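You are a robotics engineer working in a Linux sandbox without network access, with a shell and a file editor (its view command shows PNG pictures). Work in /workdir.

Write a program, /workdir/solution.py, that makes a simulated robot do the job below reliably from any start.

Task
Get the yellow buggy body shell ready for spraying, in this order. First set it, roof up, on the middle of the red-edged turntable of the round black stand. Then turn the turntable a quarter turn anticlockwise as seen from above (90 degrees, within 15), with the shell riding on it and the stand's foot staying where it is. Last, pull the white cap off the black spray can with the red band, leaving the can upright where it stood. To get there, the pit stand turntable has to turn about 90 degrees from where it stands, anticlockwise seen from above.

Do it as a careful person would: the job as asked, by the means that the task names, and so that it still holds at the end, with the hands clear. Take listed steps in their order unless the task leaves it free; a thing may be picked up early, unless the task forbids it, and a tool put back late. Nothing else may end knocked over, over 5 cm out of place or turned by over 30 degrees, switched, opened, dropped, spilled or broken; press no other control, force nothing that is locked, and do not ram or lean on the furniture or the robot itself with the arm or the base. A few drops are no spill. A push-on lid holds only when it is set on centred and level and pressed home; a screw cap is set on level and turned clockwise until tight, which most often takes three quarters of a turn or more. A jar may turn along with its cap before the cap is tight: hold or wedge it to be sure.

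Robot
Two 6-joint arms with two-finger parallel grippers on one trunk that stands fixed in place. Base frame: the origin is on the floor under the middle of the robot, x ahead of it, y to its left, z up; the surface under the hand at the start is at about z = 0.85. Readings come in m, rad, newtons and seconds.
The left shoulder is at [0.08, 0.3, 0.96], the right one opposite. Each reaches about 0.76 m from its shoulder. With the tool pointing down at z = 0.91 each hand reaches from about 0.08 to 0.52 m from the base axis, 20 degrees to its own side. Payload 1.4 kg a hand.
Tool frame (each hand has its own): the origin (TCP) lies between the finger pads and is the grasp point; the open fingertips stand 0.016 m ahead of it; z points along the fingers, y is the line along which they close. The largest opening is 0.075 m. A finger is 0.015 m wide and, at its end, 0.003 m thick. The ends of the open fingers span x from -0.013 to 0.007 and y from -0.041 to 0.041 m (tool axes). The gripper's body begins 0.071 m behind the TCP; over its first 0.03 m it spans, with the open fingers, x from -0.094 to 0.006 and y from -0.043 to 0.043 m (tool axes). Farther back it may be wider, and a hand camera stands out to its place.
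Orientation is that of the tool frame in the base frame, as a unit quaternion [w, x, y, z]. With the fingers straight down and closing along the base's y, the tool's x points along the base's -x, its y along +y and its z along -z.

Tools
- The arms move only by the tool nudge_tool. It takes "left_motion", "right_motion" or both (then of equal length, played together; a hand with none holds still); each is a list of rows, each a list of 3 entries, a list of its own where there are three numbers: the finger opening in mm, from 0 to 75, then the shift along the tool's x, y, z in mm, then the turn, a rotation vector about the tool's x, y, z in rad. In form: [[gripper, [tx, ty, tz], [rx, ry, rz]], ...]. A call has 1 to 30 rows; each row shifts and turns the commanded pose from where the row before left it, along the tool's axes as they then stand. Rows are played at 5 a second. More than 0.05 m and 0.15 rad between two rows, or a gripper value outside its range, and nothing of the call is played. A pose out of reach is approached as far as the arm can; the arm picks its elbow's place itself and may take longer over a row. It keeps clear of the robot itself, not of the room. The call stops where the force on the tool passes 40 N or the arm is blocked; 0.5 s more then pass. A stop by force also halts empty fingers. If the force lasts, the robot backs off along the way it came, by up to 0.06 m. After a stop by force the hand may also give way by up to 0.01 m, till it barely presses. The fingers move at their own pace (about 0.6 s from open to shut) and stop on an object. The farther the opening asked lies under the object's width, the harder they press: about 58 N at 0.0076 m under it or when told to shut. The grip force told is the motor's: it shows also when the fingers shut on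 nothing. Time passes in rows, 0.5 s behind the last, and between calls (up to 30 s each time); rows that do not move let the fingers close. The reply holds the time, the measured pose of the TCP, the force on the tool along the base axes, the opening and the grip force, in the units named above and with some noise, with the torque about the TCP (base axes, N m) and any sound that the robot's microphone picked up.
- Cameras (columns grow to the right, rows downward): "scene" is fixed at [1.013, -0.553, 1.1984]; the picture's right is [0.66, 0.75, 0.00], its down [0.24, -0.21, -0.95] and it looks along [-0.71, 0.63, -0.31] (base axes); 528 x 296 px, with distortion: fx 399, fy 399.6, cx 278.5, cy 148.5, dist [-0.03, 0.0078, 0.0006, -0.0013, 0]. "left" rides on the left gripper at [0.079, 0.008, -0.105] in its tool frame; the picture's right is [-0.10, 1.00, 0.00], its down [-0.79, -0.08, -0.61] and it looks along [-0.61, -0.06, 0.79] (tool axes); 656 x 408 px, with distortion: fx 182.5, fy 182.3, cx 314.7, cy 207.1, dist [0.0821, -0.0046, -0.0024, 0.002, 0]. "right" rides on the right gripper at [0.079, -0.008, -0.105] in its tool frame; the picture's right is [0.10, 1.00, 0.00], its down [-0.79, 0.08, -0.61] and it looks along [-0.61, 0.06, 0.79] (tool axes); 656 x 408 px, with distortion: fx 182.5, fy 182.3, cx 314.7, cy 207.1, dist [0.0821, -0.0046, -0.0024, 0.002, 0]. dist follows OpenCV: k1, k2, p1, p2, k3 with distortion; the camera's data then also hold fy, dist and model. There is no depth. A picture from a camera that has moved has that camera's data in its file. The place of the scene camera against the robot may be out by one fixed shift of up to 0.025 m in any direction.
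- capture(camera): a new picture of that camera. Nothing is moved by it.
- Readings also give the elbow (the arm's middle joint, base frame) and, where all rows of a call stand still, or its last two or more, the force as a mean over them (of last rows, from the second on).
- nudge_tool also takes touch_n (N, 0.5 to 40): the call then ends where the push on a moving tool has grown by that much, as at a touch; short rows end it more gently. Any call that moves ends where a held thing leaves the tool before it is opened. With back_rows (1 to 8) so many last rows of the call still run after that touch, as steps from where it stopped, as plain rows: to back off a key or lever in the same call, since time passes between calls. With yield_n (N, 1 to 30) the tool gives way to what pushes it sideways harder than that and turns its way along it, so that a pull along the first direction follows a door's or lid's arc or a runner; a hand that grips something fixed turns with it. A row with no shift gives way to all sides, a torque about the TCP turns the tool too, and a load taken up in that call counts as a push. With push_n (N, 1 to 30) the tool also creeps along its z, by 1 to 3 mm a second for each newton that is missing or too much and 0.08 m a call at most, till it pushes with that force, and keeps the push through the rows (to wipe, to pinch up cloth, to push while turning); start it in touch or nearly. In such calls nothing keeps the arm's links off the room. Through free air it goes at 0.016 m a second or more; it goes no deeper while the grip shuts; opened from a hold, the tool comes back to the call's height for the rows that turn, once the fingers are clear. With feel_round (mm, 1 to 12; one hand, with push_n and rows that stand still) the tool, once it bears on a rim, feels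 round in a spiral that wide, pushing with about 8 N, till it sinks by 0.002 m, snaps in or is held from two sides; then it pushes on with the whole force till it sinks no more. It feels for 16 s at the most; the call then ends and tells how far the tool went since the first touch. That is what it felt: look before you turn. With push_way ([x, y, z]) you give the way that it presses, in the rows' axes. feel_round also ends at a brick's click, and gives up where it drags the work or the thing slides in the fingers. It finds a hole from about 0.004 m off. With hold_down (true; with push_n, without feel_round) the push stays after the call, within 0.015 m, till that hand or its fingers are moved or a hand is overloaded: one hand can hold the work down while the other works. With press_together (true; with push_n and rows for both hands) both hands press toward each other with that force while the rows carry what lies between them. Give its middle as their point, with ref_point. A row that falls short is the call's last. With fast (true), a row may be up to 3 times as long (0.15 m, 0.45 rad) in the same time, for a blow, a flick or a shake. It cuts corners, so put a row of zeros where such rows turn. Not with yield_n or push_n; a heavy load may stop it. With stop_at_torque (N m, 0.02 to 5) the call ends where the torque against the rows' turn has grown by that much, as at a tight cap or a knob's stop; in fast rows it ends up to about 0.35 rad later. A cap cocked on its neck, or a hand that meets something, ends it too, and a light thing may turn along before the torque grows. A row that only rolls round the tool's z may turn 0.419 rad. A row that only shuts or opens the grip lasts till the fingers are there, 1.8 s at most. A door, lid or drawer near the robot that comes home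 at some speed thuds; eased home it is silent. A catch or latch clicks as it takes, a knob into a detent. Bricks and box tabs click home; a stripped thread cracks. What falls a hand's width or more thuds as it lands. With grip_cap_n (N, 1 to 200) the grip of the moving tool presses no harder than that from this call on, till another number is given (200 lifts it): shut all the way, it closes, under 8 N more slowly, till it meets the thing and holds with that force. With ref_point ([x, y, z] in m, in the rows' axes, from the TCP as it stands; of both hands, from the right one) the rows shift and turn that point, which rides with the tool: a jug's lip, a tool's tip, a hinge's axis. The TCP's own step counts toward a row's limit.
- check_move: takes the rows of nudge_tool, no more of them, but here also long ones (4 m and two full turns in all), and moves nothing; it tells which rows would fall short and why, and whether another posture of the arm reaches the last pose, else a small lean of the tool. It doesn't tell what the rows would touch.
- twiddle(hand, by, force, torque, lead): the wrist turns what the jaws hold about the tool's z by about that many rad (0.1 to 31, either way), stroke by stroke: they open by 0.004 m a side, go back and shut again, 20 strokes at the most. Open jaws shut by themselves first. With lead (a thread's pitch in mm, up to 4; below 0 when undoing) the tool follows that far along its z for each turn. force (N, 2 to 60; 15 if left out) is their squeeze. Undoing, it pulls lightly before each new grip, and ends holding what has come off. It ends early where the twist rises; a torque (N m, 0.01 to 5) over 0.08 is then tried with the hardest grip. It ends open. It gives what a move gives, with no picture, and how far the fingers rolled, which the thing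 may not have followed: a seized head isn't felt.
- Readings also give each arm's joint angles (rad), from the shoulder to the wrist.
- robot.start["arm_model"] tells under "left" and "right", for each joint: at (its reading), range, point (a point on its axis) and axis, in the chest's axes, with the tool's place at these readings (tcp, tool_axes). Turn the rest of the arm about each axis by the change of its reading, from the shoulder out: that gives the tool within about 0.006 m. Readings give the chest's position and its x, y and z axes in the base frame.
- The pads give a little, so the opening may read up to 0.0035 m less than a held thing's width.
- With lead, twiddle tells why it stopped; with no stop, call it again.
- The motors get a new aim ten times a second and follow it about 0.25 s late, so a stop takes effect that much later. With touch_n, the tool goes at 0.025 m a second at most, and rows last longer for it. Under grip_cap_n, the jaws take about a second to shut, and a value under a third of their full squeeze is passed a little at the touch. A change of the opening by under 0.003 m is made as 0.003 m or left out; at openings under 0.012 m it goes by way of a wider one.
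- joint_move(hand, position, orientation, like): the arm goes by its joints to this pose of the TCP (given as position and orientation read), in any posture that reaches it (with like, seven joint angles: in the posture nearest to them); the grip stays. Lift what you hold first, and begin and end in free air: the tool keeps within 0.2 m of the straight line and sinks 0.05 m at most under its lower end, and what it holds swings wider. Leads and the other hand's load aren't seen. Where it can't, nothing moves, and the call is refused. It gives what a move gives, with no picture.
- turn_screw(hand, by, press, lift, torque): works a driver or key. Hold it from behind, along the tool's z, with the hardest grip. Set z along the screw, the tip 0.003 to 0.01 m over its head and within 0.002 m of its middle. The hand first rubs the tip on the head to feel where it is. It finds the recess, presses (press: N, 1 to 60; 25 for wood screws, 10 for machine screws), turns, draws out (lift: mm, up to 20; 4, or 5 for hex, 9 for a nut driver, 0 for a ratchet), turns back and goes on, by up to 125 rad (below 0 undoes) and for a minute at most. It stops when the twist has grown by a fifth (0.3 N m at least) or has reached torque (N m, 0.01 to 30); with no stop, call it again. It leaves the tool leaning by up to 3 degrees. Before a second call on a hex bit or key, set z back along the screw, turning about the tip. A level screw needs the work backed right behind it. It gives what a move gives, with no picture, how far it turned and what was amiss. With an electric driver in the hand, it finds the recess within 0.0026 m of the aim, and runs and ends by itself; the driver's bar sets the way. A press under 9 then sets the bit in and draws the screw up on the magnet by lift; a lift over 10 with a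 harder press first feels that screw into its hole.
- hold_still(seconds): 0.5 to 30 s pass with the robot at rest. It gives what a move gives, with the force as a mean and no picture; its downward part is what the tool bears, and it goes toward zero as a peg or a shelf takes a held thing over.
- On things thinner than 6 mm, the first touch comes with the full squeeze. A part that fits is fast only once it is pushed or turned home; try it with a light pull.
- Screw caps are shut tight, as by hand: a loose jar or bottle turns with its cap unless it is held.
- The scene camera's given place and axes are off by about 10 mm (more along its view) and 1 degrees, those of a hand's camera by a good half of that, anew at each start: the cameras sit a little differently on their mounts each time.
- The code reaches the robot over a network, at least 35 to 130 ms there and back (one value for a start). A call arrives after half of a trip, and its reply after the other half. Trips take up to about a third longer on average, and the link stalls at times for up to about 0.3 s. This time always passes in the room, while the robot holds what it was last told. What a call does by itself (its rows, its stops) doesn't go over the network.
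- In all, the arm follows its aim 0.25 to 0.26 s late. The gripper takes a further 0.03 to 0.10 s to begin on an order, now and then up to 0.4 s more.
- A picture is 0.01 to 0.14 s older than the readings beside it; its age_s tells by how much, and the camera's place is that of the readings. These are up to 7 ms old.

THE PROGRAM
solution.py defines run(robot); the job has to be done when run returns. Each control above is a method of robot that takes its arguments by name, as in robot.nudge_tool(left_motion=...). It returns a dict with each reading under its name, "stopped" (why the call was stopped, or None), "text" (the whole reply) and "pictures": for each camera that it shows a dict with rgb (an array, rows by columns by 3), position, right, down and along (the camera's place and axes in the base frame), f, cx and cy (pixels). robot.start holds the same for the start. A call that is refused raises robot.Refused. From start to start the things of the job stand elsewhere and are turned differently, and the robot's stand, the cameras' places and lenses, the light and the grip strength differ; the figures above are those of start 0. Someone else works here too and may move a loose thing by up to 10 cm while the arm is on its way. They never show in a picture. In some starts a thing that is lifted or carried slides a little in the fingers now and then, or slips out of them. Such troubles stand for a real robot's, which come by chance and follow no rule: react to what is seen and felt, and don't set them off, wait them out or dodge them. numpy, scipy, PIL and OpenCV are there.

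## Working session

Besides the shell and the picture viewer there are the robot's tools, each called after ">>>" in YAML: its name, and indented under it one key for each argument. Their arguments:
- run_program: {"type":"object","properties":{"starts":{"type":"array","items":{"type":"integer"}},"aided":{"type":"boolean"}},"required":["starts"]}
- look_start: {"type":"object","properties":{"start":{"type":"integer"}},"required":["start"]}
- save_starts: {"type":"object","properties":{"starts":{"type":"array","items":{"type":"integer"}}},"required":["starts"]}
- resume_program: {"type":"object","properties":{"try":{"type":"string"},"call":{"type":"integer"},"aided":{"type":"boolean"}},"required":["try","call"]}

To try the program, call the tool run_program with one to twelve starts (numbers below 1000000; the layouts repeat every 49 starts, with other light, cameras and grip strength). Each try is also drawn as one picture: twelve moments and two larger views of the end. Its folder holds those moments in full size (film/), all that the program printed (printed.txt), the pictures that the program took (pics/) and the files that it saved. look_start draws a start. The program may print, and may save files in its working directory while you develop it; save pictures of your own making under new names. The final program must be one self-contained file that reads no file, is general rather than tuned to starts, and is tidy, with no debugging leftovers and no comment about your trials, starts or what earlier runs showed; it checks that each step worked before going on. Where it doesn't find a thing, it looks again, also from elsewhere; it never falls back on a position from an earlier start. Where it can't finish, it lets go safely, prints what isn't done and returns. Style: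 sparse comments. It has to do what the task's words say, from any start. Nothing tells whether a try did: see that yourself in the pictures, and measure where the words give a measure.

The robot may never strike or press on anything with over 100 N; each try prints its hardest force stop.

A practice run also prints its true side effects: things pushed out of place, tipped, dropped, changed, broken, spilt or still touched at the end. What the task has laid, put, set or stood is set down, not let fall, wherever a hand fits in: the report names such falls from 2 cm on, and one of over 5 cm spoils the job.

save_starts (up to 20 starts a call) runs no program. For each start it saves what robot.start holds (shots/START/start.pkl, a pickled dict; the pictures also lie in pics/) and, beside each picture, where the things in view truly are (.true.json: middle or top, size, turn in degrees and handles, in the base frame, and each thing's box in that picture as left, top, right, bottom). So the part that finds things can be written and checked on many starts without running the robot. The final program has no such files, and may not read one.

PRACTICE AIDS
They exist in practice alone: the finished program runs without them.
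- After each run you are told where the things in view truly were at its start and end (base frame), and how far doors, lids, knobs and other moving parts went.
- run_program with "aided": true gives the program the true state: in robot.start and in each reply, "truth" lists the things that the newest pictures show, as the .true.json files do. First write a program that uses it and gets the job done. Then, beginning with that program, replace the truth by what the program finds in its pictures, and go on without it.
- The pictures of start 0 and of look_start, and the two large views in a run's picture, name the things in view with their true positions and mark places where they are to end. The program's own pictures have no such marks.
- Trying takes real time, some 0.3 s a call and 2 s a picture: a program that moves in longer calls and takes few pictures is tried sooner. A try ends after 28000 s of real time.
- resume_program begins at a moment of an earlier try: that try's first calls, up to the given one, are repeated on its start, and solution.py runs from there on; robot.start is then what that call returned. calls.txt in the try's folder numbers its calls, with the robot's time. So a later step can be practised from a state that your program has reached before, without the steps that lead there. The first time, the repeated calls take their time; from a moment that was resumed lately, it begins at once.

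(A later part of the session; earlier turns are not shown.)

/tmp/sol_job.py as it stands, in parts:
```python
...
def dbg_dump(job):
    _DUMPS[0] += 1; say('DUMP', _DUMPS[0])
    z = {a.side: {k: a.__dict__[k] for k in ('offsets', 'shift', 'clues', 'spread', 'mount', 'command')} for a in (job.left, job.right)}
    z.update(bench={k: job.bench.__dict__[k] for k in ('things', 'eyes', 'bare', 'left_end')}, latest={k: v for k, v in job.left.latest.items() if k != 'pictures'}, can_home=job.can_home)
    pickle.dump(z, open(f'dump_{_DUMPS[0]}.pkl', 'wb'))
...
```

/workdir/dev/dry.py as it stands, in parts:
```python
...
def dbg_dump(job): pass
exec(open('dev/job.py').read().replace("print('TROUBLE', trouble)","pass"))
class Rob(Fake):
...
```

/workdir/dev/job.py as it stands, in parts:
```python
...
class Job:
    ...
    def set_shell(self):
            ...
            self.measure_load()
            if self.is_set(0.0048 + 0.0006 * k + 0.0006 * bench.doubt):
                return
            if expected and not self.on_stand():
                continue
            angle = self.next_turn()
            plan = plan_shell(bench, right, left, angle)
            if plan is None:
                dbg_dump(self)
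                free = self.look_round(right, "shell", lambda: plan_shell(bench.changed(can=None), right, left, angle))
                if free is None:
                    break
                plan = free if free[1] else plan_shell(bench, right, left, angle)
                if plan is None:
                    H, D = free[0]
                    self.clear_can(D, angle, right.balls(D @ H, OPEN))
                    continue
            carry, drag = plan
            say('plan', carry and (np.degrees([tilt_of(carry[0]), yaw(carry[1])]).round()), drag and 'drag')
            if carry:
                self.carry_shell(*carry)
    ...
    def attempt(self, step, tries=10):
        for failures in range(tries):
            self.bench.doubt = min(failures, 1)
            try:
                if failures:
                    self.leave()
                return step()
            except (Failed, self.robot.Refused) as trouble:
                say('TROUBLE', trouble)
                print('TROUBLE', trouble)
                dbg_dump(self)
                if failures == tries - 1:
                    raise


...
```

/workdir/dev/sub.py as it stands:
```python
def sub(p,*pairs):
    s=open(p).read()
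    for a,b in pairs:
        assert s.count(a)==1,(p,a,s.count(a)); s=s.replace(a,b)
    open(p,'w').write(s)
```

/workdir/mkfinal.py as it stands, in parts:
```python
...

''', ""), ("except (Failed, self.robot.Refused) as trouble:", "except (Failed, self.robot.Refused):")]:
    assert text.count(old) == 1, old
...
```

>>> run_program:
  starts: [3000,3001,3002,3003,3004,3005,3006,3007,3008,3009,3010,3011]
  aided: false

```text
start 3000: the program ran to its end; ended at 287 s after 171 calls; force stops 0; side effects: none; picture: runs/077_start3000/film.png
truly, at the start (base frame, m): buggy body shell middle [0.537, -0.189, 0.872], turned -92.0 degrees; pit stand top top [0.57, 0.0, 0.902], turned -90.0 degrees; pit stand turntable middle [0.57, 0.0, 0.897], turned to -0.0 degrees (shut 0.0, open 360.0); red spray paint can middle [0.602, 0.213, 0.939], turned 132.0 degrees; lid middle [0.602, 0.213, 1.023], turned 132.0 degrees; kitchen scale tare button middle [0.704, 0.235, 0.869], slid to -0.0 (shut 0.0, open 0.002); front suspension arm middle [0.736, -0.336, 0.875], turned to -0.1 degrees (shut -2.0, open 11.0); ribbed front wheel middle [0.738, -0.302, 0.877], turned -3.0 degrees; pit stand middle [0.57, 0.0, 0.871], turned -90.0 degrees; front suspension arm middle [0.738, -0.413, 0.875], turned to -0.1 degrees (shut -2.0, open 11.0); pliers middle [0.688, 0.058, 0.858], turned -84.0 degrees; steering bellcrank middle [0.764, -0.364, 0.872], turned to -0.0 degrees (shut -25.0, open 25.0); ribbed front wheel middle [0.74, -0.45, 0.877], turned 0.0 degrees; tie rod middle [0.755, -0.418, 0.877], slid to -0.0 (shut -0.007, open 0.007); steering bellcrank middle [0.765, -0.384, 0.872], turned to -0.0 degrees (shut -25.0, open 25.0); kitchen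 scale middle [0.79, 0.29, 0.859], turned -90.0 degrees
truly, at the end (base frame, m): buggy body shell middle [0.576, -0.011, 0.924], turned 46.0 degrees; pit stand top top [0.57, 0.0, 0.902], turned -3.0 degrees; pit stand turntable middle [0.57, 0.0, 0.897], turned to 87.2 degrees (shut 0.0, open 360.0); red spray paint can middle [0.598, 0.21, 0.939], turned 131.0 degrees; lid middle [0.468, -0.095, 0.876], turned 105.0 degrees
truly, parts that move: pit stand turntable turns from 0 (shut) to 360 (open) degrees: -0 at the start, -0 to 87.2 on the way, 87.2 at the end; kitchen scale tare button slides from 0 (shut) to 2 (open) mm: -0 at the start, -0 to -0 on the way, -0 at the end; front suspension arm turns from -2 (shut) to 11 (open) degrees: -0.1 at the start, -0.1 to -0.1 on the way, -0.1 at the end; front suspension arm turns from -2 (shut) to 11 (open) degrees: -0.1 at the start, -0.1 to -0.1 on the way, -0.1 at the end; steering bellcrank turns from -25 (shut) to 25 (open) degrees: -0 at the start, -0 to -0 on the way, -0 at the end; tie rod slides from -7 (shut) to 7 (open) mm: -0 at the start, -0 to -0 on the way, -0 at the end; steering bellcrank turns from -25 (shut) to 25 (open) degrees: -0 at the start, -0 to -0 on the way, -0 at the end; servo tester switch slides from 0 (shut) to 8 (open) mm: 0 at the start, 0 to 0 on the way, 0 at the end

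start 3001: the program ran to its end; ended at 416 s after 226 calls; force stops 0; side effects: none; picture: runs/077_start3001/film.png
truly, at the start (base frame, m): buggy body shell middle [0.495, -0.169, 0.872], turned -100.0 degrees; pit stand top top [0.57, 0.0, 0.902], turned -90.0 degrees; pit stand turntable middle [0.57, 0.0, 0.897], turned to -0.0 degrees (shut 0.0, open 360.0); red spray paint can middle [0.615, 0.275, 0.939], turned -63.0 degrees; lid middle [0.615, 0.275, 1.023], turned -63.0 degrees; kitchen scale tare button middle [0.704, 0.235, 0.869], slid to -0.0 (shut 0.0, open 0.002); ribbed front wheel middle [0.738, -0.302, 0.877], turned -3.0 degrees; pit stand middle [0.57, 0.0, 0.871], turned -90.0 degrees; front suspension arm middle [0.738, -0.413, 0.875], turned to -0.1 degrees (shut -2.0, open 11.0); pliers middle [0.688, 0.058, 0.858], turned -84.0 degrees; steering bellcrank middle [0.764, -0.364, 0.872], turned to -0.0 degrees (shut -25.0, open 25.0); ribbed front wheel middle [0.74, -0.45, 0.877], turned 0.0 degrees; tie rod middle [0.755, -0.418, 0.877], slid to -0.0 (shut -0.007, open 0.007); steering bellcrank middle [0.765, -0.384, 0.872], turned to -0.0 degrees (shut -25.0, open 25.0); kitchen scale middle [0.79, 0.29, 0.859], turned -90.0 degrees; servo horn middle [0.789, -0.385, 0.873], turned to -0.0 degrees (shut -30.0, open 30.0)
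truly, at the end (base frame, m): buggy body shell middle [0.578, -0.008, 0.924], turned 47.0 degrees; pit stand top top [0.57, 0.0, 0.902], turned -1.0 degrees; pit stand turntable middle [0.57, 0.0, 0.897], turned to 89.0 degrees (shut 0.0, open 360.0); red spray paint can middle [0.612, 0.264, 0.939], turned -64.0 degrees; lid middle [0.48, -0.118, 0.876], turned -103.0 degrees
truly, parts that move: pit stand turntable turns from 0 (shut) to 360 (open) degrees: -0 at the start, -0.2 to 89 on the way, 89 at the end; kitchen scale tare button slides from 0 (shut) to 2 (open) mm: -0 at the start, -0 to -0 on the way, -0 at the end; front suspension arm turns from -2 (shut) to 11 (open) degrees: -0.1 at the start, -0.1 to -0.1 on the way, -0.1 at the end; steering bellcrank turns from -25 (shut) to 25 (open) degrees: -0 at the start, -0 to -0 on the way, -0 at the end; tie rod slides from -7 (shut) to 7 (open) mm: -0 at the start, -0 to -0 on the way, -0 at the end; steering bellcrank turns from -25 (shut) to 25 (open) degrees: -0 at the start, -0 to -0 on the way, -0 at the end; servo horn turns from -30 (shut) to 30 (open) degrees: -0 at the start, -0 to -0 on the way, -0 at the end; servo tester switch slides from 0 (shut) to 8 (open) mm: 0 at the start, 0 to 0 on the way, 0 at the end

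start 3002: the program ran to its end; ended at 299 s after 186 calls; force stops 0; side effects: none; picture: runs/077_start3002/film.png
truly, at the start (base frame, m): buggy body shell middle [0.433, -0.237, 0.872], turned 99.0 degrees; pit stand top top [0.52, -0.05, 0.902], turned -90.0 degrees; pit stand turntable middle [0.52, -0.05, 0.897], turned to -0.0 degrees (shut 0.0, open 360.0); red spray paint can middle [0.545, 0.263, 0.939], turned -142.0 degrees; lid middle [0.545, 0.263, 1.023], turned -142.0 degrees; pit stand middle [0.52, -0.05, 0.871], turned -90.0 degrees; kitchen scale tare button middle [0.654, 0.185, 0.869], slid to -0.0 (shut 0.0, open 0.002); ribbed front wheel middle [0.688, -0.352, 0.877], turned -3.0 degrees; front suspension arm middle [0.686, -0.386, 0.875], turned to -0.1 degrees (shut -2.0, open 11.0); front suspension arm middle [0.688, -0.463, 0.875], turned to -0.1 degrees (shut -2.0, open 11.0); steering knuckle middle [0.69, -0.49, 0.877], turned to -0.0 degrees (shut -25.0, open 25.0); pliers middle [0.638, 0.008, 0.858], turned -84.0 degrees; tie rod middle [0.705, -0.468, 0.877], slid to -0.0 (shut -0.007, open 0.007); ribbed front wheel middle [0.69, -0.5, 0.877], turned 0.0 degrees; servo tester switch middle [0.722, -0.161, 0.868], slid to 0.0 (shut 0.0, open 0.008); kitchen scale middle [0.74, 0.24, 0.859], turned -90.0 degrees
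truly, at the end (base frame, m): buggy body shell middle [0.516, -0.046, 0.924], turned -130.0 degrees; pit stand top top [0.52, -0.05, 0.902], turned 0.0 degrees; pit stand turntable middle [0.52, -0.05, 0.897], turned to 89.6 degrees (shut 0.0, open 360.0); red spray paint can middle [0.545, 0.259, 0.939], turned -143.0 degrees; lid middle [0.421, 0.126, 0.876], turned -171.0 degrees; ribbed front wheel middle [0.688, -0.352, 0.877], turned -3.0 degrees; front suspension arm middle [0.686, -0.386, 0.875], turned to -0.1 degrees (shut -2.0, open 11.0); pit stand middle [0.52, -0.05, 0.871], turned -90.0 degrees; kitchen scale tare button middle [0.654, 0.185, 0.869], slid to -0.0 (shut 0.0, open 0.002); front suspension arm middle [0.688, -0.463, 0.875], turned to -0.1 degrees (shut -2.0, open 11.0)
truly, parts that move: pit stand turntable turns from 0 (shut) to 360 (open) degrees: -0 at the start, -0 to 89.6 on the way, 89.6 at the end; kitchen scale tare button slides from 0 (shut) to 2 (open) mm: -0 at the start, -0 to -0 on the way, -0 at the end; front suspension arm turns from -2 (shut) to 11 (open) degrees: -0.1 at the start, -0.1 to -0.1 on the way, -0.1 at the end; front suspension arm turns from -2 (shut) to 11 (open) degrees: -0.1 at the start, -0.1 to -0.1 on the way, -0.1 at the end; steering knuckle turns from -25 (shut) to 25 (open) degrees: -0 at the start, -0 to -0 on the way, -0 at the end; tie rod slides from -7 (shut) to 7 (open) mm: -0 at the start, -0 to -0 on the way, -0 at the end; servo tester switch slides from 0 (shut) to 8 (open) mm: 0 at the start, 0 to 0 on the way, 0 at the end; front suspension arm turns from -2 (shut) to 11 (open) degrees: -0.1 at the start, -0.1 to -0.1 on the way, -0.1 at the end

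start 3003: the program ran to its end; ended at 375 s after 211 calls; force stops 0; side effects: none; picture: runs/077_start3003/film.png
truly, at the start (base frame, m): buggy body shell middle [0.671, -0.292, 0.872], turned -175.0 degrees; pit stand top top [0.62, -0.05, 0.902], turned -90.0 degrees; pit stand turntable middle [0.62, -0.05, 0.897], turned to -0.0 degrees (shut 0.0, open 360.0); red spray paint can middle [0.501, 0.116, 0.939], turned 171.0 degrees; lid middle [0.501, 0.116, 1.023], turned 171.0 degrees; pit stand middle [0.62, -0.05, 0.871], turned -90.0 degrees; kitchen scale tare button middle [0.754, 0.185, 0.869], slid to -0.0 (shut 0.0, open 0.002); ribbed front wheel middle [0.788, -0.352, 0.877], turned -3.0 degrees; steering knuckle middle [0.788, -0.358, 0.877], turned to -0.0 degrees (shut -25.0, open 25.0); front suspension arm middle [0.786, -0.386, 0.875], turned to -0.1 degrees (shut -2.0, open 11.0); tie rod middle [0.802, -0.381, 0.877], slid to -0.0 (shut -0.007, open 0.007); front suspension arm middle [0.788, -0.463, 0.875], turned to -0.1 degrees (shut -2.0, open 11.0); steering rack middle [0.802, -0.424, 0.87], slid to -0.0 (shut -0.007, open 0.007); steering bellcrank middle [0.814, -0.414, 0.872], turned to -0.0 degrees (shut -25.0, open 25.0); steering knuckle middle [0.79, -0.49, 0.877], turned to -0.0 degrees (shut -25.0, open 25.0); pliers middle [0.738, 0.008, 0.858], turned -84.0 degrees
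truly, at the end (base frame, m): buggy body shell middle [0.629, -0.055, 0.924], turned 50.0 degrees; pit stand top top [0.62, -0.05, 0.902], turned 3.0 degrees; pit stand turntable middle [0.62, -0.05, 0.897], turned to 92.6 degrees (shut 0.0, open 360.0); red spray paint can middle [0.501, 0.116, 0.939], turned 171.0 degrees; lid middle [0.524, -0.156, 0.876], turned 116.0 degrees
truly, parts that move: pit stand turntable turns from 0 (shut) to 360 (open) degrees: -0 at the start, -0.4 to 92.6 on the way, 92.6 at the end; kitchen scale tare button slides from 0 (shut) to 2 (open) mm: -0 at the start, -0 to -0 on the way, -0 at the end; steering knuckle turns from -25 (shut) to 25 (open) degrees: -0 at the start, -0 to -0 on the way, -0 at the end; front suspension arm turns from -2 (shut) to 11 (open) degrees: -0.1 at the start, -0.1 to -0.1 on the way, -0.1 at the end; tie rod slides from -7 (shut) to 7 (open) mm: -0 at the start, -0 to -0 on the way, -0 at the end; front suspension arm turns from -2 (shut) to 11 (open) degrees: -0.1 at the start, -0.1 to -0.1 on the way, -0.1 at the end; steering rack slides from -7 (shut) to 7 (open) mm: -0 at the start, -0 to -0 on the way, -0 at the end; steering bellcrank turns from -25 (shut) to 25 (open) degrees: -0 at the start, -0 to -0 on the way, -0 at the end

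start 3004: the program ran to its end; ended at 215 s after 130 calls; force stops 0; side effects: none; picture: runs/077_start3004/film.png
truly, at the start (base frame, m): buggy body shell middle [0.524, -0.259, 0.872], turned -110.0 degrees; pit stand top top [0.52, 0.0, 0.902], turned -90.0 degrees; pit stand turntable middle [0.52, 0.0, 0.897], turned to -0.0 degrees (shut 0.0, open 360.0); red spray paint can middle [0.439, 0.251, 0.939], turned -129.0 degrees; lid middle [0.439, 0.251, 1.023], turned -129.0 degrees; kitchen scale tare button middle [0.654, 0.235, 0.869], slid to -0.0 (shut 0.0, open 0.002); kitchen scale middle [0.74, 0.29, 0.859], turned -90.0 degrees; pliers middle [0.638, 0.058, 0.858], turned -84.0 degrees; steering knuckle middle [0.688, -0.308, 0.877], turned to -0.0 degrees (shut -25.0, open 25.0); front suspension arm middle [0.686, -0.336, 0.875], turned to -0.1 degrees (shut -2.0, open 11.0); ribbed front wheel middle [0.688, -0.302, 0.877], turned -3.0 degrees; pit stand middle [0.52, 0.0, 0.871], turned -90.0 degrees; tie rod middle [0.702, -0.331, 0.877], slid to -0.0 (shut -0.007, open 0.007); ribbed front wheel middle [0.69, -0.45, 0.877], turned 0.0 degrees; servo tester switch middle [0.722, -0.111, 0.868], slid to 0.0 (shut 0.0, open 0.008); servo tester knob middle [0.739, -0.115, 0.872], turned to -0.0 degrees (shut -70.0, open 70.0)
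truly, at the end (base frame, m): buggy body shell middle [0.528, -0.006, 0.924], turned 46.0 degrees; pit stand top top [0.52, 0.0, 0.902], turned -5.0 degrees; pit stand turntable middle [0.52, 0.0, 0.897], turned to 85.2 degrees (shut 0.0, open 360.0); red spray paint can middle [0.439, 0.251, 0.939], turned -128.0 degrees; lid middle [0.435, -0.116, 0.876], turned -178.0 degrees; kitchen scale tare button middle [0.654, 0.235, 0.869], slid to -0.0 (shut 0.0, open 0.002); front suspension arm middle [0.686, -0.336, 0.875], turned to -0.1 degrees (shut -2.0, open 11.0); steering knuckle middle [0.688, -0.308, 0.877], turned to -0.0 degrees (shut -25.0, open 25.0); ribbed front wheel middle [0.688, -0.302, 0.877], turned -3.0 degrees; front suspension arm middle [0.688, -0.413, 0.875], turned to -0.1 degrees (shut -2.0, open 11.0); tie rod middle [0.702, -0.331, 0.877], slid to -0.0 (shut -0.007, open 0.007); ribbed front wheel middle [0.69, -0.45, 0.877], turned 0.0 degrees
truly, parts that move: pit stand turntable turns from 0 (shut) to 360 (open) degrees: -0 at the start, -0.4 to 85.2 on the way, 85.2 at the end; kitchen scale tare button slides from 0 (shut) to 2 (open) mm: -0 at the start, -0 to -0 on the way, -0 at the end; steering knuckle turns from -25 (shut) to 25 (open) degrees: -0 at the start, -0 to -0 on the way, -0 at the end; front suspension arm turns from -2 (shut) to 11 (open) degrees: -0.1 at the start, -0.1 to -0.1 on the way, -0.1 at the end; tie rod slides from -7 (shut) to 7 (open) mm: -0 at the start, -0 to -0 on the way, -0 at the end; servo tester switch slides from 0 (shut) to 8 (open) mm: 0 at the start, 0 to 0 on the way, 0 at the end; servo tester knob turns from -70 (shut) to 70 (open) degrees: -0 at the start, -0 to -0 on the way, -0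 at the end; front suspension arm turns from -2 (shut) to 11 (open) degrees: -0.1 at the start, -0.1 to -0.1 on the way, -0.1 at the end

start 3005: the program ran to its end; ended at 219 s after 134 calls; force stops 0; side effects: none; picture: runs/077_start3005/film.png
truly, at the start (base frame, m): buggy body shell middle [0.529, -0.297, 0.872], turned -127.0 degrees; pit stand top top [0.57, 0.0, 0.902], turned -90.0 degrees; pit stand turntable middle [0.57, 0.0, 0.897], turned to -0.0 degrees (shut 0.0, open 360.0); red spray paint can middle [0.437, 0.255, 0.939], turned 54.0 degrees; lid middle [0.437, 0.255, 1.023], turned 54.0 degrees; kitchen scale middle [0.79, 0.29, 0.859], turned -90.0 degrees; pliers middle [0.688, 0.058, 0.858], turned -84.0 degrees; pit stand middle [0.57, 0.0, 0.871], turned -90.0 degrees; ribbed front wheel middle [0.74, -0.45, 0.877], turned 0.0 degrees; front suspension arm middle [0.738, -0.413, 0.875], turned to -0.1 degrees (shut -2.0, open 11.0); front suspension arm middle [0.736, -0.336, 0.875], turned to -0.1 degrees (shut -2.0, open 11.0); steering bellcrank middle [0.765, -0.384, 0.872], turned to -0.0 degrees (shut -25.0, open 25.0)
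truly, at the end (base frame, m): buggy body shell middle [0.577, -0.008, 0.924], turned 50.0 degrees; pit stand top top [0.57, 0.0, 0.902], turned 0.0 degrees; pit stand turntable middle [0.57, 0.0, 0.897], turned to 90.3 degrees (shut 0.0, open 360.0); red spray paint can middle [0.438, 0.255, 0.939], turned 54.0 degrees; lid middle [0.478, -0.115, 0.876], turned -9.0 degrees
truly, parts that move: pit stand turntable turns from 0 (shut) to 360 (open) degrees: -0 at the start, -0 to 90.3 on the way, 90.3 at the end; front suspension arm turns from -2 (shut) to 11 (open) degrees: -0.1 at the start, -0.1 to -0.1 on the way, -0.1 at the end; front suspension arm turns from -2 (shut) to 11 (open) degrees: -0.1 at the start, -0.1 to -0.1 on the way, -0.1 at the end; steering bellcrank turns from -25 (shut) to 25 (open) degrees: -0 at the start, -0 to -0 on the way, -0 at the end; servo tester switch slides from 0 (shut) to 8 (open) mm: 0 at the start, 0 to 0 on the way, 0 at the end; servo tester knob turns from -70 (shut) to 70 (open) degrees: -0 at the start, -0 to -0 on the way, -0 at the end; front suspension arm turns from -2 (shut) to 11 (open) degrees: -0.1 at the start, -0.1 to -0.1 on the way, -0.1 at the end; kitchen scale tare button slides from 0 (shut) to 2 (open) mm: -0 at the start, -0 to -0 on the way, -0 at the end

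start 3006: the program ran to its end; ended at 306 s after 186 calls; force stops 0; side effects: none; picture: runs/077_start3006/film.png
truly, at the start (base frame, m): buggy body shell middle [0.57, -0.301, 0.872], turned 118.0 degrees; pit stand top top [0.57, -0.05, 0.902], turned -90.0 degrees; pit stand turntable middle [0.57, -0.05, 0.897], turned to -0.0 degrees (shut 0.0, open 360.0); red spray paint can middle [0.506, 0.076, 0.939], turned 45.0 degrees; lid middle [0.506, 0.076, 1.023], turned 45.0 degrees; pit stand middle [0.57, -0.05, 0.871], turned -90.0 degrees; kitchen scale tare button middle [0.704, 0.185, 0.869], slid to -0.0 (shut 0.0, open 0.002); ribbed front wheel middle [0.738, -0.352, 0.877], turned -3.0 degrees; front suspension arm middle [0.736, -0.386, 0.875], turned to -0.1 degrees (shut -2.0, open 11.0); front suspension arm middle [0.738, -0.463, 0.875], turned to -0.1 degrees (shut -2.0, open 11.0); steering bellcrank middle [0.764, -0.414, 0.872], turned to -0.0 degrees (shut -25.0, open 25.0); steering knuckle middle [0.74, -0.49, 0.877], turned to -0.0 degrees (shut -25.0, open 25.0); tie rod middle [0.755, -0.468, 0.877], slid to -0.0 (shut -0.007, open 0.007); ribbed front wheel middle [0.74, -0.5, 0.877], turned 0.0 degrees; servo tester switch middle [0.772, -0.161, 0.868], slid to 0.0 (shut 0.0, open 0.008); pliers middle [0.688, 0.008, 0.858], turned -84.0 degrees
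truly, at the end (base frame, m): buggy body shell middle [0.564, -0.043, 0.924], turned -130.0 degrees; pit stand top top [0.57, -0.05, 0.902], turned 1.0 degrees; pit stand turntable middle [0.57, -0.05, 0.897], turned to 91.1 degrees (shut 0.0, open 360.0); red spray paint can middle [0.503, 0.079, 0.939], turned 44.0 degrees; lid middle [0.502, -0.174, 0.876], turned 0.0 degrees
truly, parts that move: pit stand turntable turns from 0 (shut) to 360 (open) degrees: -0 at the start, -0.1 to 91.1 on the way, 91.1 at the end; kitchen scale tare button slides from 0 (shut) to 2 (open) mm: -0 at the start, -0 to -0 on the way, -0 at the end; front suspension arm turns from -2 (shut) to 11 (open) degrees: -0.1 at the start, -0.1 to -0.1 on the way, -0.1 at the end; front suspension arm turns from -2 (shut) to 11 (open) degrees: -0.1 at the start, -0.1 to -0.1 on the way, -0.1 at the end; steering bellcrank turns from -25 (shut) to 25 (open) degrees: -0 at the start, -0 to -0 on the way, -0 at the end; steering knuckle turns from -25 (shut) to 25 (open) degrees: -0 at the start, -0 to -0 on the way, -0 at the end; tie rod slides from -7 (shut) to 7 (open) mm: -0 at the start, -0 to -0 on the way, -0 at the end; servo tester switch slides from 0 (shut) to 8 (open) mm: 0 at the start, 0 to 0 on the way, 0 at the end

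start 3007: the program ran to its end; ended at 291 s after 185 calls; force stops 0; side effects: none; picture: runs/077_start3007/film.png
truly, at the start (base frame, m): buggy body shell middle [0.63, -0.175, 0.872], turned 50.0 degrees; pit stand top top [0.62, 0.1, 0.902], turned -90.0 degrees; pit stand turntable middle [0.62, 0.1, 0.897], turned to -0.0 degrees (shut 0.0, open 360.0); red spray paint can middle [0.501, 0.294, 0.939], turned 144.0 degrees; lid middle [0.501, 0.294, 1.023], turned 144.0 degrees; pit stand middle [0.62, 0.1, 0.871], turned -90.0 degrees; front suspension arm middle [0.788, -0.313, 0.875], turned to -0.1 degrees (shut -2.0, open 11.0); front suspension arm middle [0.786, -0.236, 0.875], turned to -0.1 degrees (shut -2.0, open 11.0); ribbed front wheel middle [0.79, -0.35, 0.877], turned 0.0 degrees; ribbed front wheel middle [0.788, -0.202, 0.877], turned -3.0 degrees; tie rod middle [0.805, -0.318, 0.877], slid to -0.0 (shut -0.007, open 0.007); steering bellcrank middle [0.815, -0.284, 0.872], turned to -0.0 degrees (shut -25.0, open 25.0); steering bellcrank middle [0.814, -0.264, 0.872], turned to -0.0 degrees (shut -25.0, open 25.0); drag link middle [0.828, -0.292, 0.879], slid to -0.0 (shut -0.006, open 0.006); servo horn middle [0.839, -0.285, 0.873], turned to -0.0 degrees (shut -30.0, open 30.0); pliers middle [0.738, 0.158, 0.858], turned -84.0 degrees
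truly, at the end (base frame, m): buggy body shell middle [0.616, 0.109, 0.924], turned -132.0 degrees; pit stand top top [0.62, 0.1, 0.902], turned -4.0 degrees; pit stand turntable middle [0.62, 0.1, 0.897], turned to 86.3 degrees (shut 0.0, open 360.0); red spray paint can middle [0.501, 0.29, 0.939], turned 142.0 degrees; lid middle [0.538, -0.03, 0.876], turned 86.0 degrees
truly, parts that move: pit stand turntable turns from 0 (shut) to 360 (open) degrees: -0 at the start, -1.3 to 86.3 on the way, 86.3 at the end; front suspension arm turns from -2 (shut) to 11 (open) degrees: -0.1 at the start, -0.1 to -0.1 on the way, -0.1 at the end; front suspension arm turns from -2 (shut) to 11 (open) degrees: -0.1 at the start, -0.1 to -0.1 on the way, -0.1 at the end; tie rod slides from -7 (shut) to 7 (open) mm: -0 at the start, -0 to -0 on the way, -0 at the end; steering bellcrank turns from -25 (shut) to 25 (open) degrees: -0 at the start, -0 to -0 on the way, -0 at the end; steering bellcrank turns from -25 (shut) to 25 (open) degrees: -0 at the start, -0 to -0 on the way, -0 at the end; drag link slides from -6 (shut) to 6 (open) mm: -0 at the start, -0 to -0 on the way, -0 at the end; servo horn turns from -30 (shut) to 30 (open) degrees: -0 at the start, -0 to -0 on the way, -0 at the end

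start 3008: the program ran to its end; ended at 291 s after 188 calls; force stops 0; side effects: none; picture: runs/077_start3008/film.png
truly, at the start (base frame, m): buggy body shell middle [0.542, -0.251, 0.872], turned -95.0 degrees; pit stand top top [0.57, -0.05, 0.902], turned -90.0 degrees; pit stand turntable middle [0.57, -0.05, 0.897], turned to -0.0 degrees (shut 0.0, open 360.0); red spray paint can middle [0.591, 0.084, 0.939], turned -131.0 degrees; pit stand middle [0.57, -0.05, 0.871], turned -90.0 degrees; lid middle [0.591, 0.084, 1.023], turned -131.0 degrees; kitchen scale tare button middle [0.704, 0.185, 0.869], slid to -0.0 (shut 0.0, open 0.002); ribbed front wheel middle [0.738, -0.352, 0.877], turned -3.0 degrees; front suspension arm middle [0.736, -0.386, 0.875], turned to -0.1 degrees (shut -2.0, open 11.0); front suspension arm middle [0.738, -0.463, 0.875], turned to -0.1 degrees (shut -2.0, open 11.0); steering knuckle middle [0.74, -0.49, 0.877], turned to -0.0 degrees (shut -25.0, open 25.0); tie rod middle [0.755, -0.468, 0.877], slid to -0.0 (shut -0.007, open 0.007); ribbed front wheel middle [0.74, -0.5, 0.877], turned 0.0 degrees; pliers middle [0.688, 0.008, 0.858], turned -84.0 degrees; kitchen scale middle [0.79, 0.24, 0.859], turned -90.0 degrees; servo tester switch middle [0.772, -0.161, 0.868], slid to 0.0 (shut 0.0, open 0.008)
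truly, at the end (base frame, m): buggy body shell middle [0.578, -0.056, 0.924], turned 50.0 degrees; pit stand top top [0.57, -0.05, 0.902], turned 1.0 degrees; pit stand turntable middle [0.57, -0.05, 0.897], turned to 90.8 degrees (shut 0.0, open 360.0); red spray paint can middle [0.587, 0.084, 0.939], turned -132.0 degrees; lid middle [0.501, -0.176, 0.876], turned -174.0 degrees
truly, parts that move: pit stand turntable turns from 0 (shut) to 360 (open) degrees: -0 at the start, -0 to 90.8 on the way, 90.8 at the end; kitchen scale tare button slides from 0 (shut) to 2 (open) mm: -0 at the start, -0 to -0 on the way, -0 at the end; front suspension arm turns from -2 (shut) to 11 (open) degrees: -0.1 at the start, -0.1 to -0.1 on the way, -0.1 at the end; front suspension arm turns from -2 (shut) to 11 (open) degrees: -0.1 at the start, -0.1 to -0.1 on the way, -0.1 at the end; steering knuckle turns from -25 (shut) to 25 (open) degrees: -0 at the start, -0 to -0 on the way, -0 at the end; tie rod slides from -7 (shut) to 7 (open) mm: -0 at the start, -0 to -0 on the way, -0 at the end; servo tester switch slides from 0 (shut) to 8 (open) mm: 0 at the start, 0 to 0 on the way, 0 at the end; servo tester knob turns from -70 (shut) to 70 (open) degrees: -0 at the start, -0 to -0 on the way, -0 at the end

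start 3009: the program ran to its end; ended at 236 s after 139 calls; force stops 0; side effects: none; picture: runs/077_start3009/film.png
truly, at the start (base frame, m): buggy body shell middle [0.584, -0.406, 0.872], turned 117.0 degrees; pit stand top top [0.57, -0.05, 0.902], turned -90.0 degrees; pit stand turntable middle [0.57, -0.05, 0.897], turned to -0.0 degrees (shut 0.0, open 360.0); red spray paint can middle [0.501, 0.246, 0.939], turned 0.0 degrees; lid middle [0.501, 0.246, 1.023], turned 0.0 degrees; kitchen scale tare button middle [0.704, 0.185, 0.869], slid to -0.0 (shut 0.0, open 0.002); ribbed front wheel middle [0.74, -0.5, 0.877], turned 0.0 degrees; front suspension arm middle [0.738, -0.463, 0.875], turned to -0.1 degrees (shut -2.0, open 11.0); front suspension arm middle [0.736, -0.386, 0.875], turned to -0.1 degrees (shut -2.0, open 11.0); pit stand middle [0.57, -0.05, 0.871], turned -90.0 degrees; steering knuckle middle [0.738, -0.358, 0.877], turned to -0.0 degrees (shut -25.0, open 25.0); ribbed front wheel middle [0.738, -0.352, 0.877], turned -3.0 degrees; steering bellcrank middle [0.765, -0.434, 0.872], turned to -0.0 degrees (shut -25.0, open 25.0)
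truly, at the end (base frame, m): buggy body shell middle [0.563, -0.045, 0.924], turned -127.0 degrees; pit stand top top [0.57, -0.05, 0.902], turned 2.0 degrees; pit stand turntable middle [0.57, -0.05, 0.897], turned to 91.5 degrees (shut 0.0, open 360.0); red spray paint can middle [0.502, 0.246, 0.939], turned 0.0 degrees; lid middle [0.456, 0.128, 0.876], turned -31.0 degrees
truly, parts that move: pit stand turntable turns from 0 (shut) to 360 (open) degrees: -0 at the start, -1.4 to 91.5 on the way, 91.5 at the end; kitchen scale tare button slides from 0 (shut) to 2 (open) mm: -0 at the start, -0 to -0 on the way, -0 at the end; front suspension arm turns from -2 (shut) to 11 (open) degrees: -0.1 at the start, -0.1 to -0.1 on the way, -0.1 at the end; front suspension arm turns from -2 (shut) to 11 (open) degrees: -0.1 at the start, -0.1 to -0.1 on the way, -0.1 at the end; steering knuckle turns from -25 (shut) to 25 (open) degrees: -0 at the start, -0 to -0 on the way, -0 at the end; steering bellcrank turns from -25 (shut) to 25 (open) degrees: -0 at the start, -0 to -0 on the way, -0 at the end; servo tester knob turns from -70 (shut) to 70 (open) degrees: -0 at the start, -0 to -0 on the way, -0 at the end; front suspension arm turns from -2 (shut) to 11 (open) degrees: -0.1 at the start, -0.1 to -0.1 on the way, -0.1 at the end

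start 3010: the program ran to its end; ended at 267 s after 155 calls; force stops 0; side effects: none; picture: runs/077_start3010/film.png
truly, at the start (base frame, m): buggy body shell middle [0.55, -0.249, 0.872], turned 177.0 degrees; pit stand top top [0.57, -0.05, 0.902], turned -90.0 degrees; pit stand turntable middle [0.57, -0.05, 0.897], turned to -0.0 degrees (shut 0.0, open 360.0); red spray paint can middle [0.499, 0.082, 0.939], turned 7.0 degrees; lid middle [0.499, 0.082, 1.023], turned 7.0 degrees; pit stand middle [0.57, -0.05, 0.871], turned -90.0 degrees; kitchen scale tare button middle [0.704, 0.185, 0.869], slid to -0.0 (shut 0.0, open 0.002); ribbed front wheel middle [0.738, -0.352, 0.877], turned -3.0 degrees; front suspension arm middle [0.736, -0.386, 0.875], turned to -0.1 degrees (shut -2.0, open 11.0); front suspension arm middle [0.738, -0.463, 0.875], turned to -0.1 degrees (shut -2.0, open 11.0); steering knuckle middle [0.74, -0.49, 0.877], turned to -0.0 degrees (shut -25.0, open 25.0); ribbed front wheel middle [0.74, -0.5, 0.877], turned 0.0 degrees; servo tester switch middle [0.772, -0.161, 0.868], slid to 0.0 (shut 0.0, open 0.008); pliers middle [0.688, 0.008, 0.858], turned -84.0 degrees; kitchen scale middle [0.79, 0.24, 0.859], turned -90.0 degrees; servo tester knob middle [0.789, -0.165, 0.872], turned to -0.0 degrees (shut -70.0, open 70.0)
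truly, at the end (base frame, m): buggy body shell middle [0.578, -0.057, 0.924], turned 45.0 degrees; pit stand top top [0.57, -0.05, 0.902], turned -4.0 degrees; pit stand turntable middle [0.57, -0.05, 0.897], turned to 85.9 degrees (shut 0.0, open 360.0); red spray paint can middle [0.498, 0.082, 0.939], turned 7.0 degrees; lid middle [0.471, -0.145, 0.876], turned -34.0 degrees
truly, parts that move: pit stand turntable turns from 0 (shut) to 360 (open) degrees: -0 at the start, -1.2 to 85.9 on the way, 85.9 at the end; kitchen scale tare button slides from 0 (shut) to 2 (open) mm: -0 at the start, -0 to -0 on the way, -0 at the end; front suspension arm turns from -2 (shut) to 11 (open) degrees: -0.1 at the start, -0.1 to -0.1 on the way, -0.1 at the end; front suspension arm turns from -2 (shut) to 11 (open) degrees: -0.1 at the start, -0.1 to -0.1 on the way, -0.1 at the end; steering knuckle turns from -25 (shut) to 25 (open) degrees: -0 at the start, -0 to -0 on the way, -0 at the end; servo tester switch slides from 0 (shut) to 8 (open) mm: 0 at the start, 0 to 0 on the way, 0 at the end; servo tester knob turns from -70 (shut) to 70 (open) degrees: -0 at the start, -0 to -0 on the way, -0 at the end; battery strap turns from 0 (shut) to 115 (open) degrees: -0 at the start, -0 to -0 on the way, -0 at the end

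start 3011: the program ran to its end; ended at 364 s after 202 calls; force stops 0; side effects: none; picture: runs/077_start3011/film.png
truly, at the start (base frame, m): buggy body shell middle [0.567, -0.354, 0.872], turned 135.0 degrees; pit stand top top [0.62, 0.0, 0.902], turned -90.0 degrees; pit stand turntable middle [0.62, 0.0, 0.897], turned to -0.0 degrees (shut 0.0, open 360.0); red spray paint can middle [0.522, 0.157, 0.939], turned -155.0 degrees; lid middle [0.522, 0.157, 1.023], turned -155.0 degrees; pit stand middle [0.62, 0.0, 0.871], turned -90.0 degrees; pliers middle [0.738, 0.058, 0.858], turned -84.0 degrees; kitchen scale middle [0.84, 0.29, 0.859], turned -90.0 degrees
truly, at the end (base frame, m): buggy body shell middle [0.615, 0.008, 0.924], turned -137.0 degrees; pit stand top top [0.62, 0.0, 0.902], turned -5.0 degrees; pit stand turntable middle [0.62, 0.0, 0.897], turned to 84.5 degrees (shut 0.0, open 360.0); red spray paint can middle [0.523, 0.157, 0.939], turned -156.0 degrees; lid middle [0.538, -0.12, 0.876], turned 159.0 degrees
truly, parts that move: pit stand turntable turns from 0 (shut) to 360 (open) degrees: -0 at the start, -1.3 to 84.5 on the way, 84.5 at the end; front suspension arm turns from -2 (shut) to 11 (open) degrees: -0.1 at the start, -0.1 to -0.1 on the way, -0.1 at the end; front suspension arm turns from -2 (shut) to 11 (open) degrees: -0.1 at the start, -0.1 to -0.1 on the way, -0.1 at the end; steering knuckle turns from -25 (shut) to 25 (open) degrees: -0 at the start, -0 to -0 on the way, -0 at the end; steering bellcrank turns from -25 (shut) to 25 (open) degrees: -0 at the start, -0 to -0 on the way, -0 at the end; steering bellcrank turns from -25 (shut) to 25 (open) degrees: -0 at the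 start, -0 to -0 on the way, -0 at the end; battery strap turns from 0 (shut) to 115 (open) degrees: -0 at the start, -0 to -0 on the way, -0 at the end; servo tester switch slides from 0 (shut) to 8 (open) mm: 0 at the start, 0 to 0 on the way, 0 at the end
```

```bash
cd /workdir; wc -c runs/077_*/printed.txt; grep -c "left the tool" runs/077_*/calls.txt; head -5 runs/077_start3001/calls.txt | cut -c1-200; ls runs/077_start3001/film
```

```text
0 runs/077_start3000/printed.txt
0 runs/077_start3001/printed.txt
0 runs/077_start3002/printed.txt
0 runs/077_start3003/printed.txt
0 runs/077_start3004/printed.txt
0 runs/077_start3005/printed.txt
0 runs/077_start3006/printed.txt
0 runs/077_start3007/printed.txt
0 runs/077_start3008/printed.txt
0 runs/077_start3009/printed.txt
0 runs/077_start3010/printed.txt
0 runs/077_start3011/printed.txt
0 total
runs/077_start3000/calls.txt:0
runs/077_start3001/calls.txt:0
runs/077_start3002/calls.txt:0
runs/077_start3003/calls.txt:0
runs/077_start3004/calls.txt:0
runs/077_start3005/calls.txt:0
runs/077_start3006/calls.txt:0
runs/077_start3007/calls.txt:0
runs/077_start3008/calls.txt:0
runs/077_start3009/calls.txt:0
runs/077_start3010/calls.txt:0
runs/077_start3011/calls.txt:0
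1 1.7 s nudge_tool
2 4.1 s nudge_tool
3 5.3 s nudge_tool
4 7.7 s nudge_tool
5 9.5 s nudge_tool
00_0s.png
01_21s.png
02_59s.png
03_81s.png
04_105s.png
05_129s.png
06_167s.png
07_197s.png
08_247s.png
09_296s.png
10_370s.png
11_416s.png
```

View /workdir/runs/077_start3001/film.png

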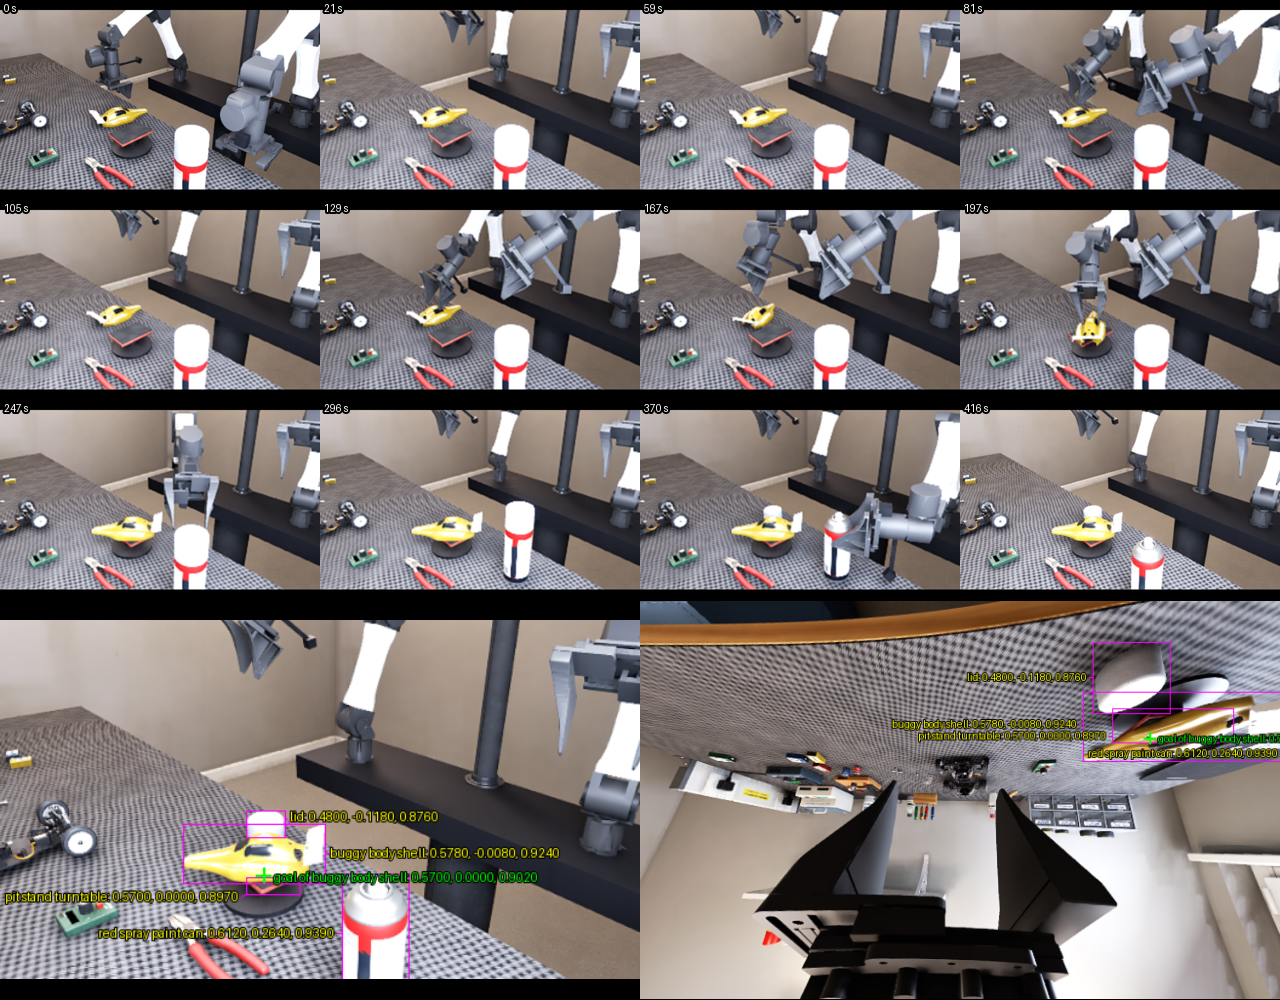

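```bash
cd /workdir; python3 - <<'EOF'
import sys; sys.path.insert(0,'dev')
from sub import sub
sub('dev/job.py',("""                print('TROUBLE', trouble)
                dbg_dump(self)
                if failures == tries - 1:
                    raise
""","""                dbg_dump(self)
                if failures == tries - 1:
                    raise
                print(f"Trying again: {trouble}")
"""))
sub('mkfinal.py',(''', ("except (Failed, self.robot.Refused) as trouble:", "except (Failed, self.robot.Refused):")]''',']'))
EOF
python3 mkfinal.py && cp solution.py final_v2.py && diff final_v1.py final_v2.py
```

```text
unused {'span'} in features
unused globals []
unused methods []
unused attrs []
lines 2267 longest 147 debug words []
2247c2247
<             except (Failed, self.robot.Refused):
---
>             except (Failed, self.robot.Refused) as trouble:
2249a2250
>                 print(f"Trying again: {trouble}")
```

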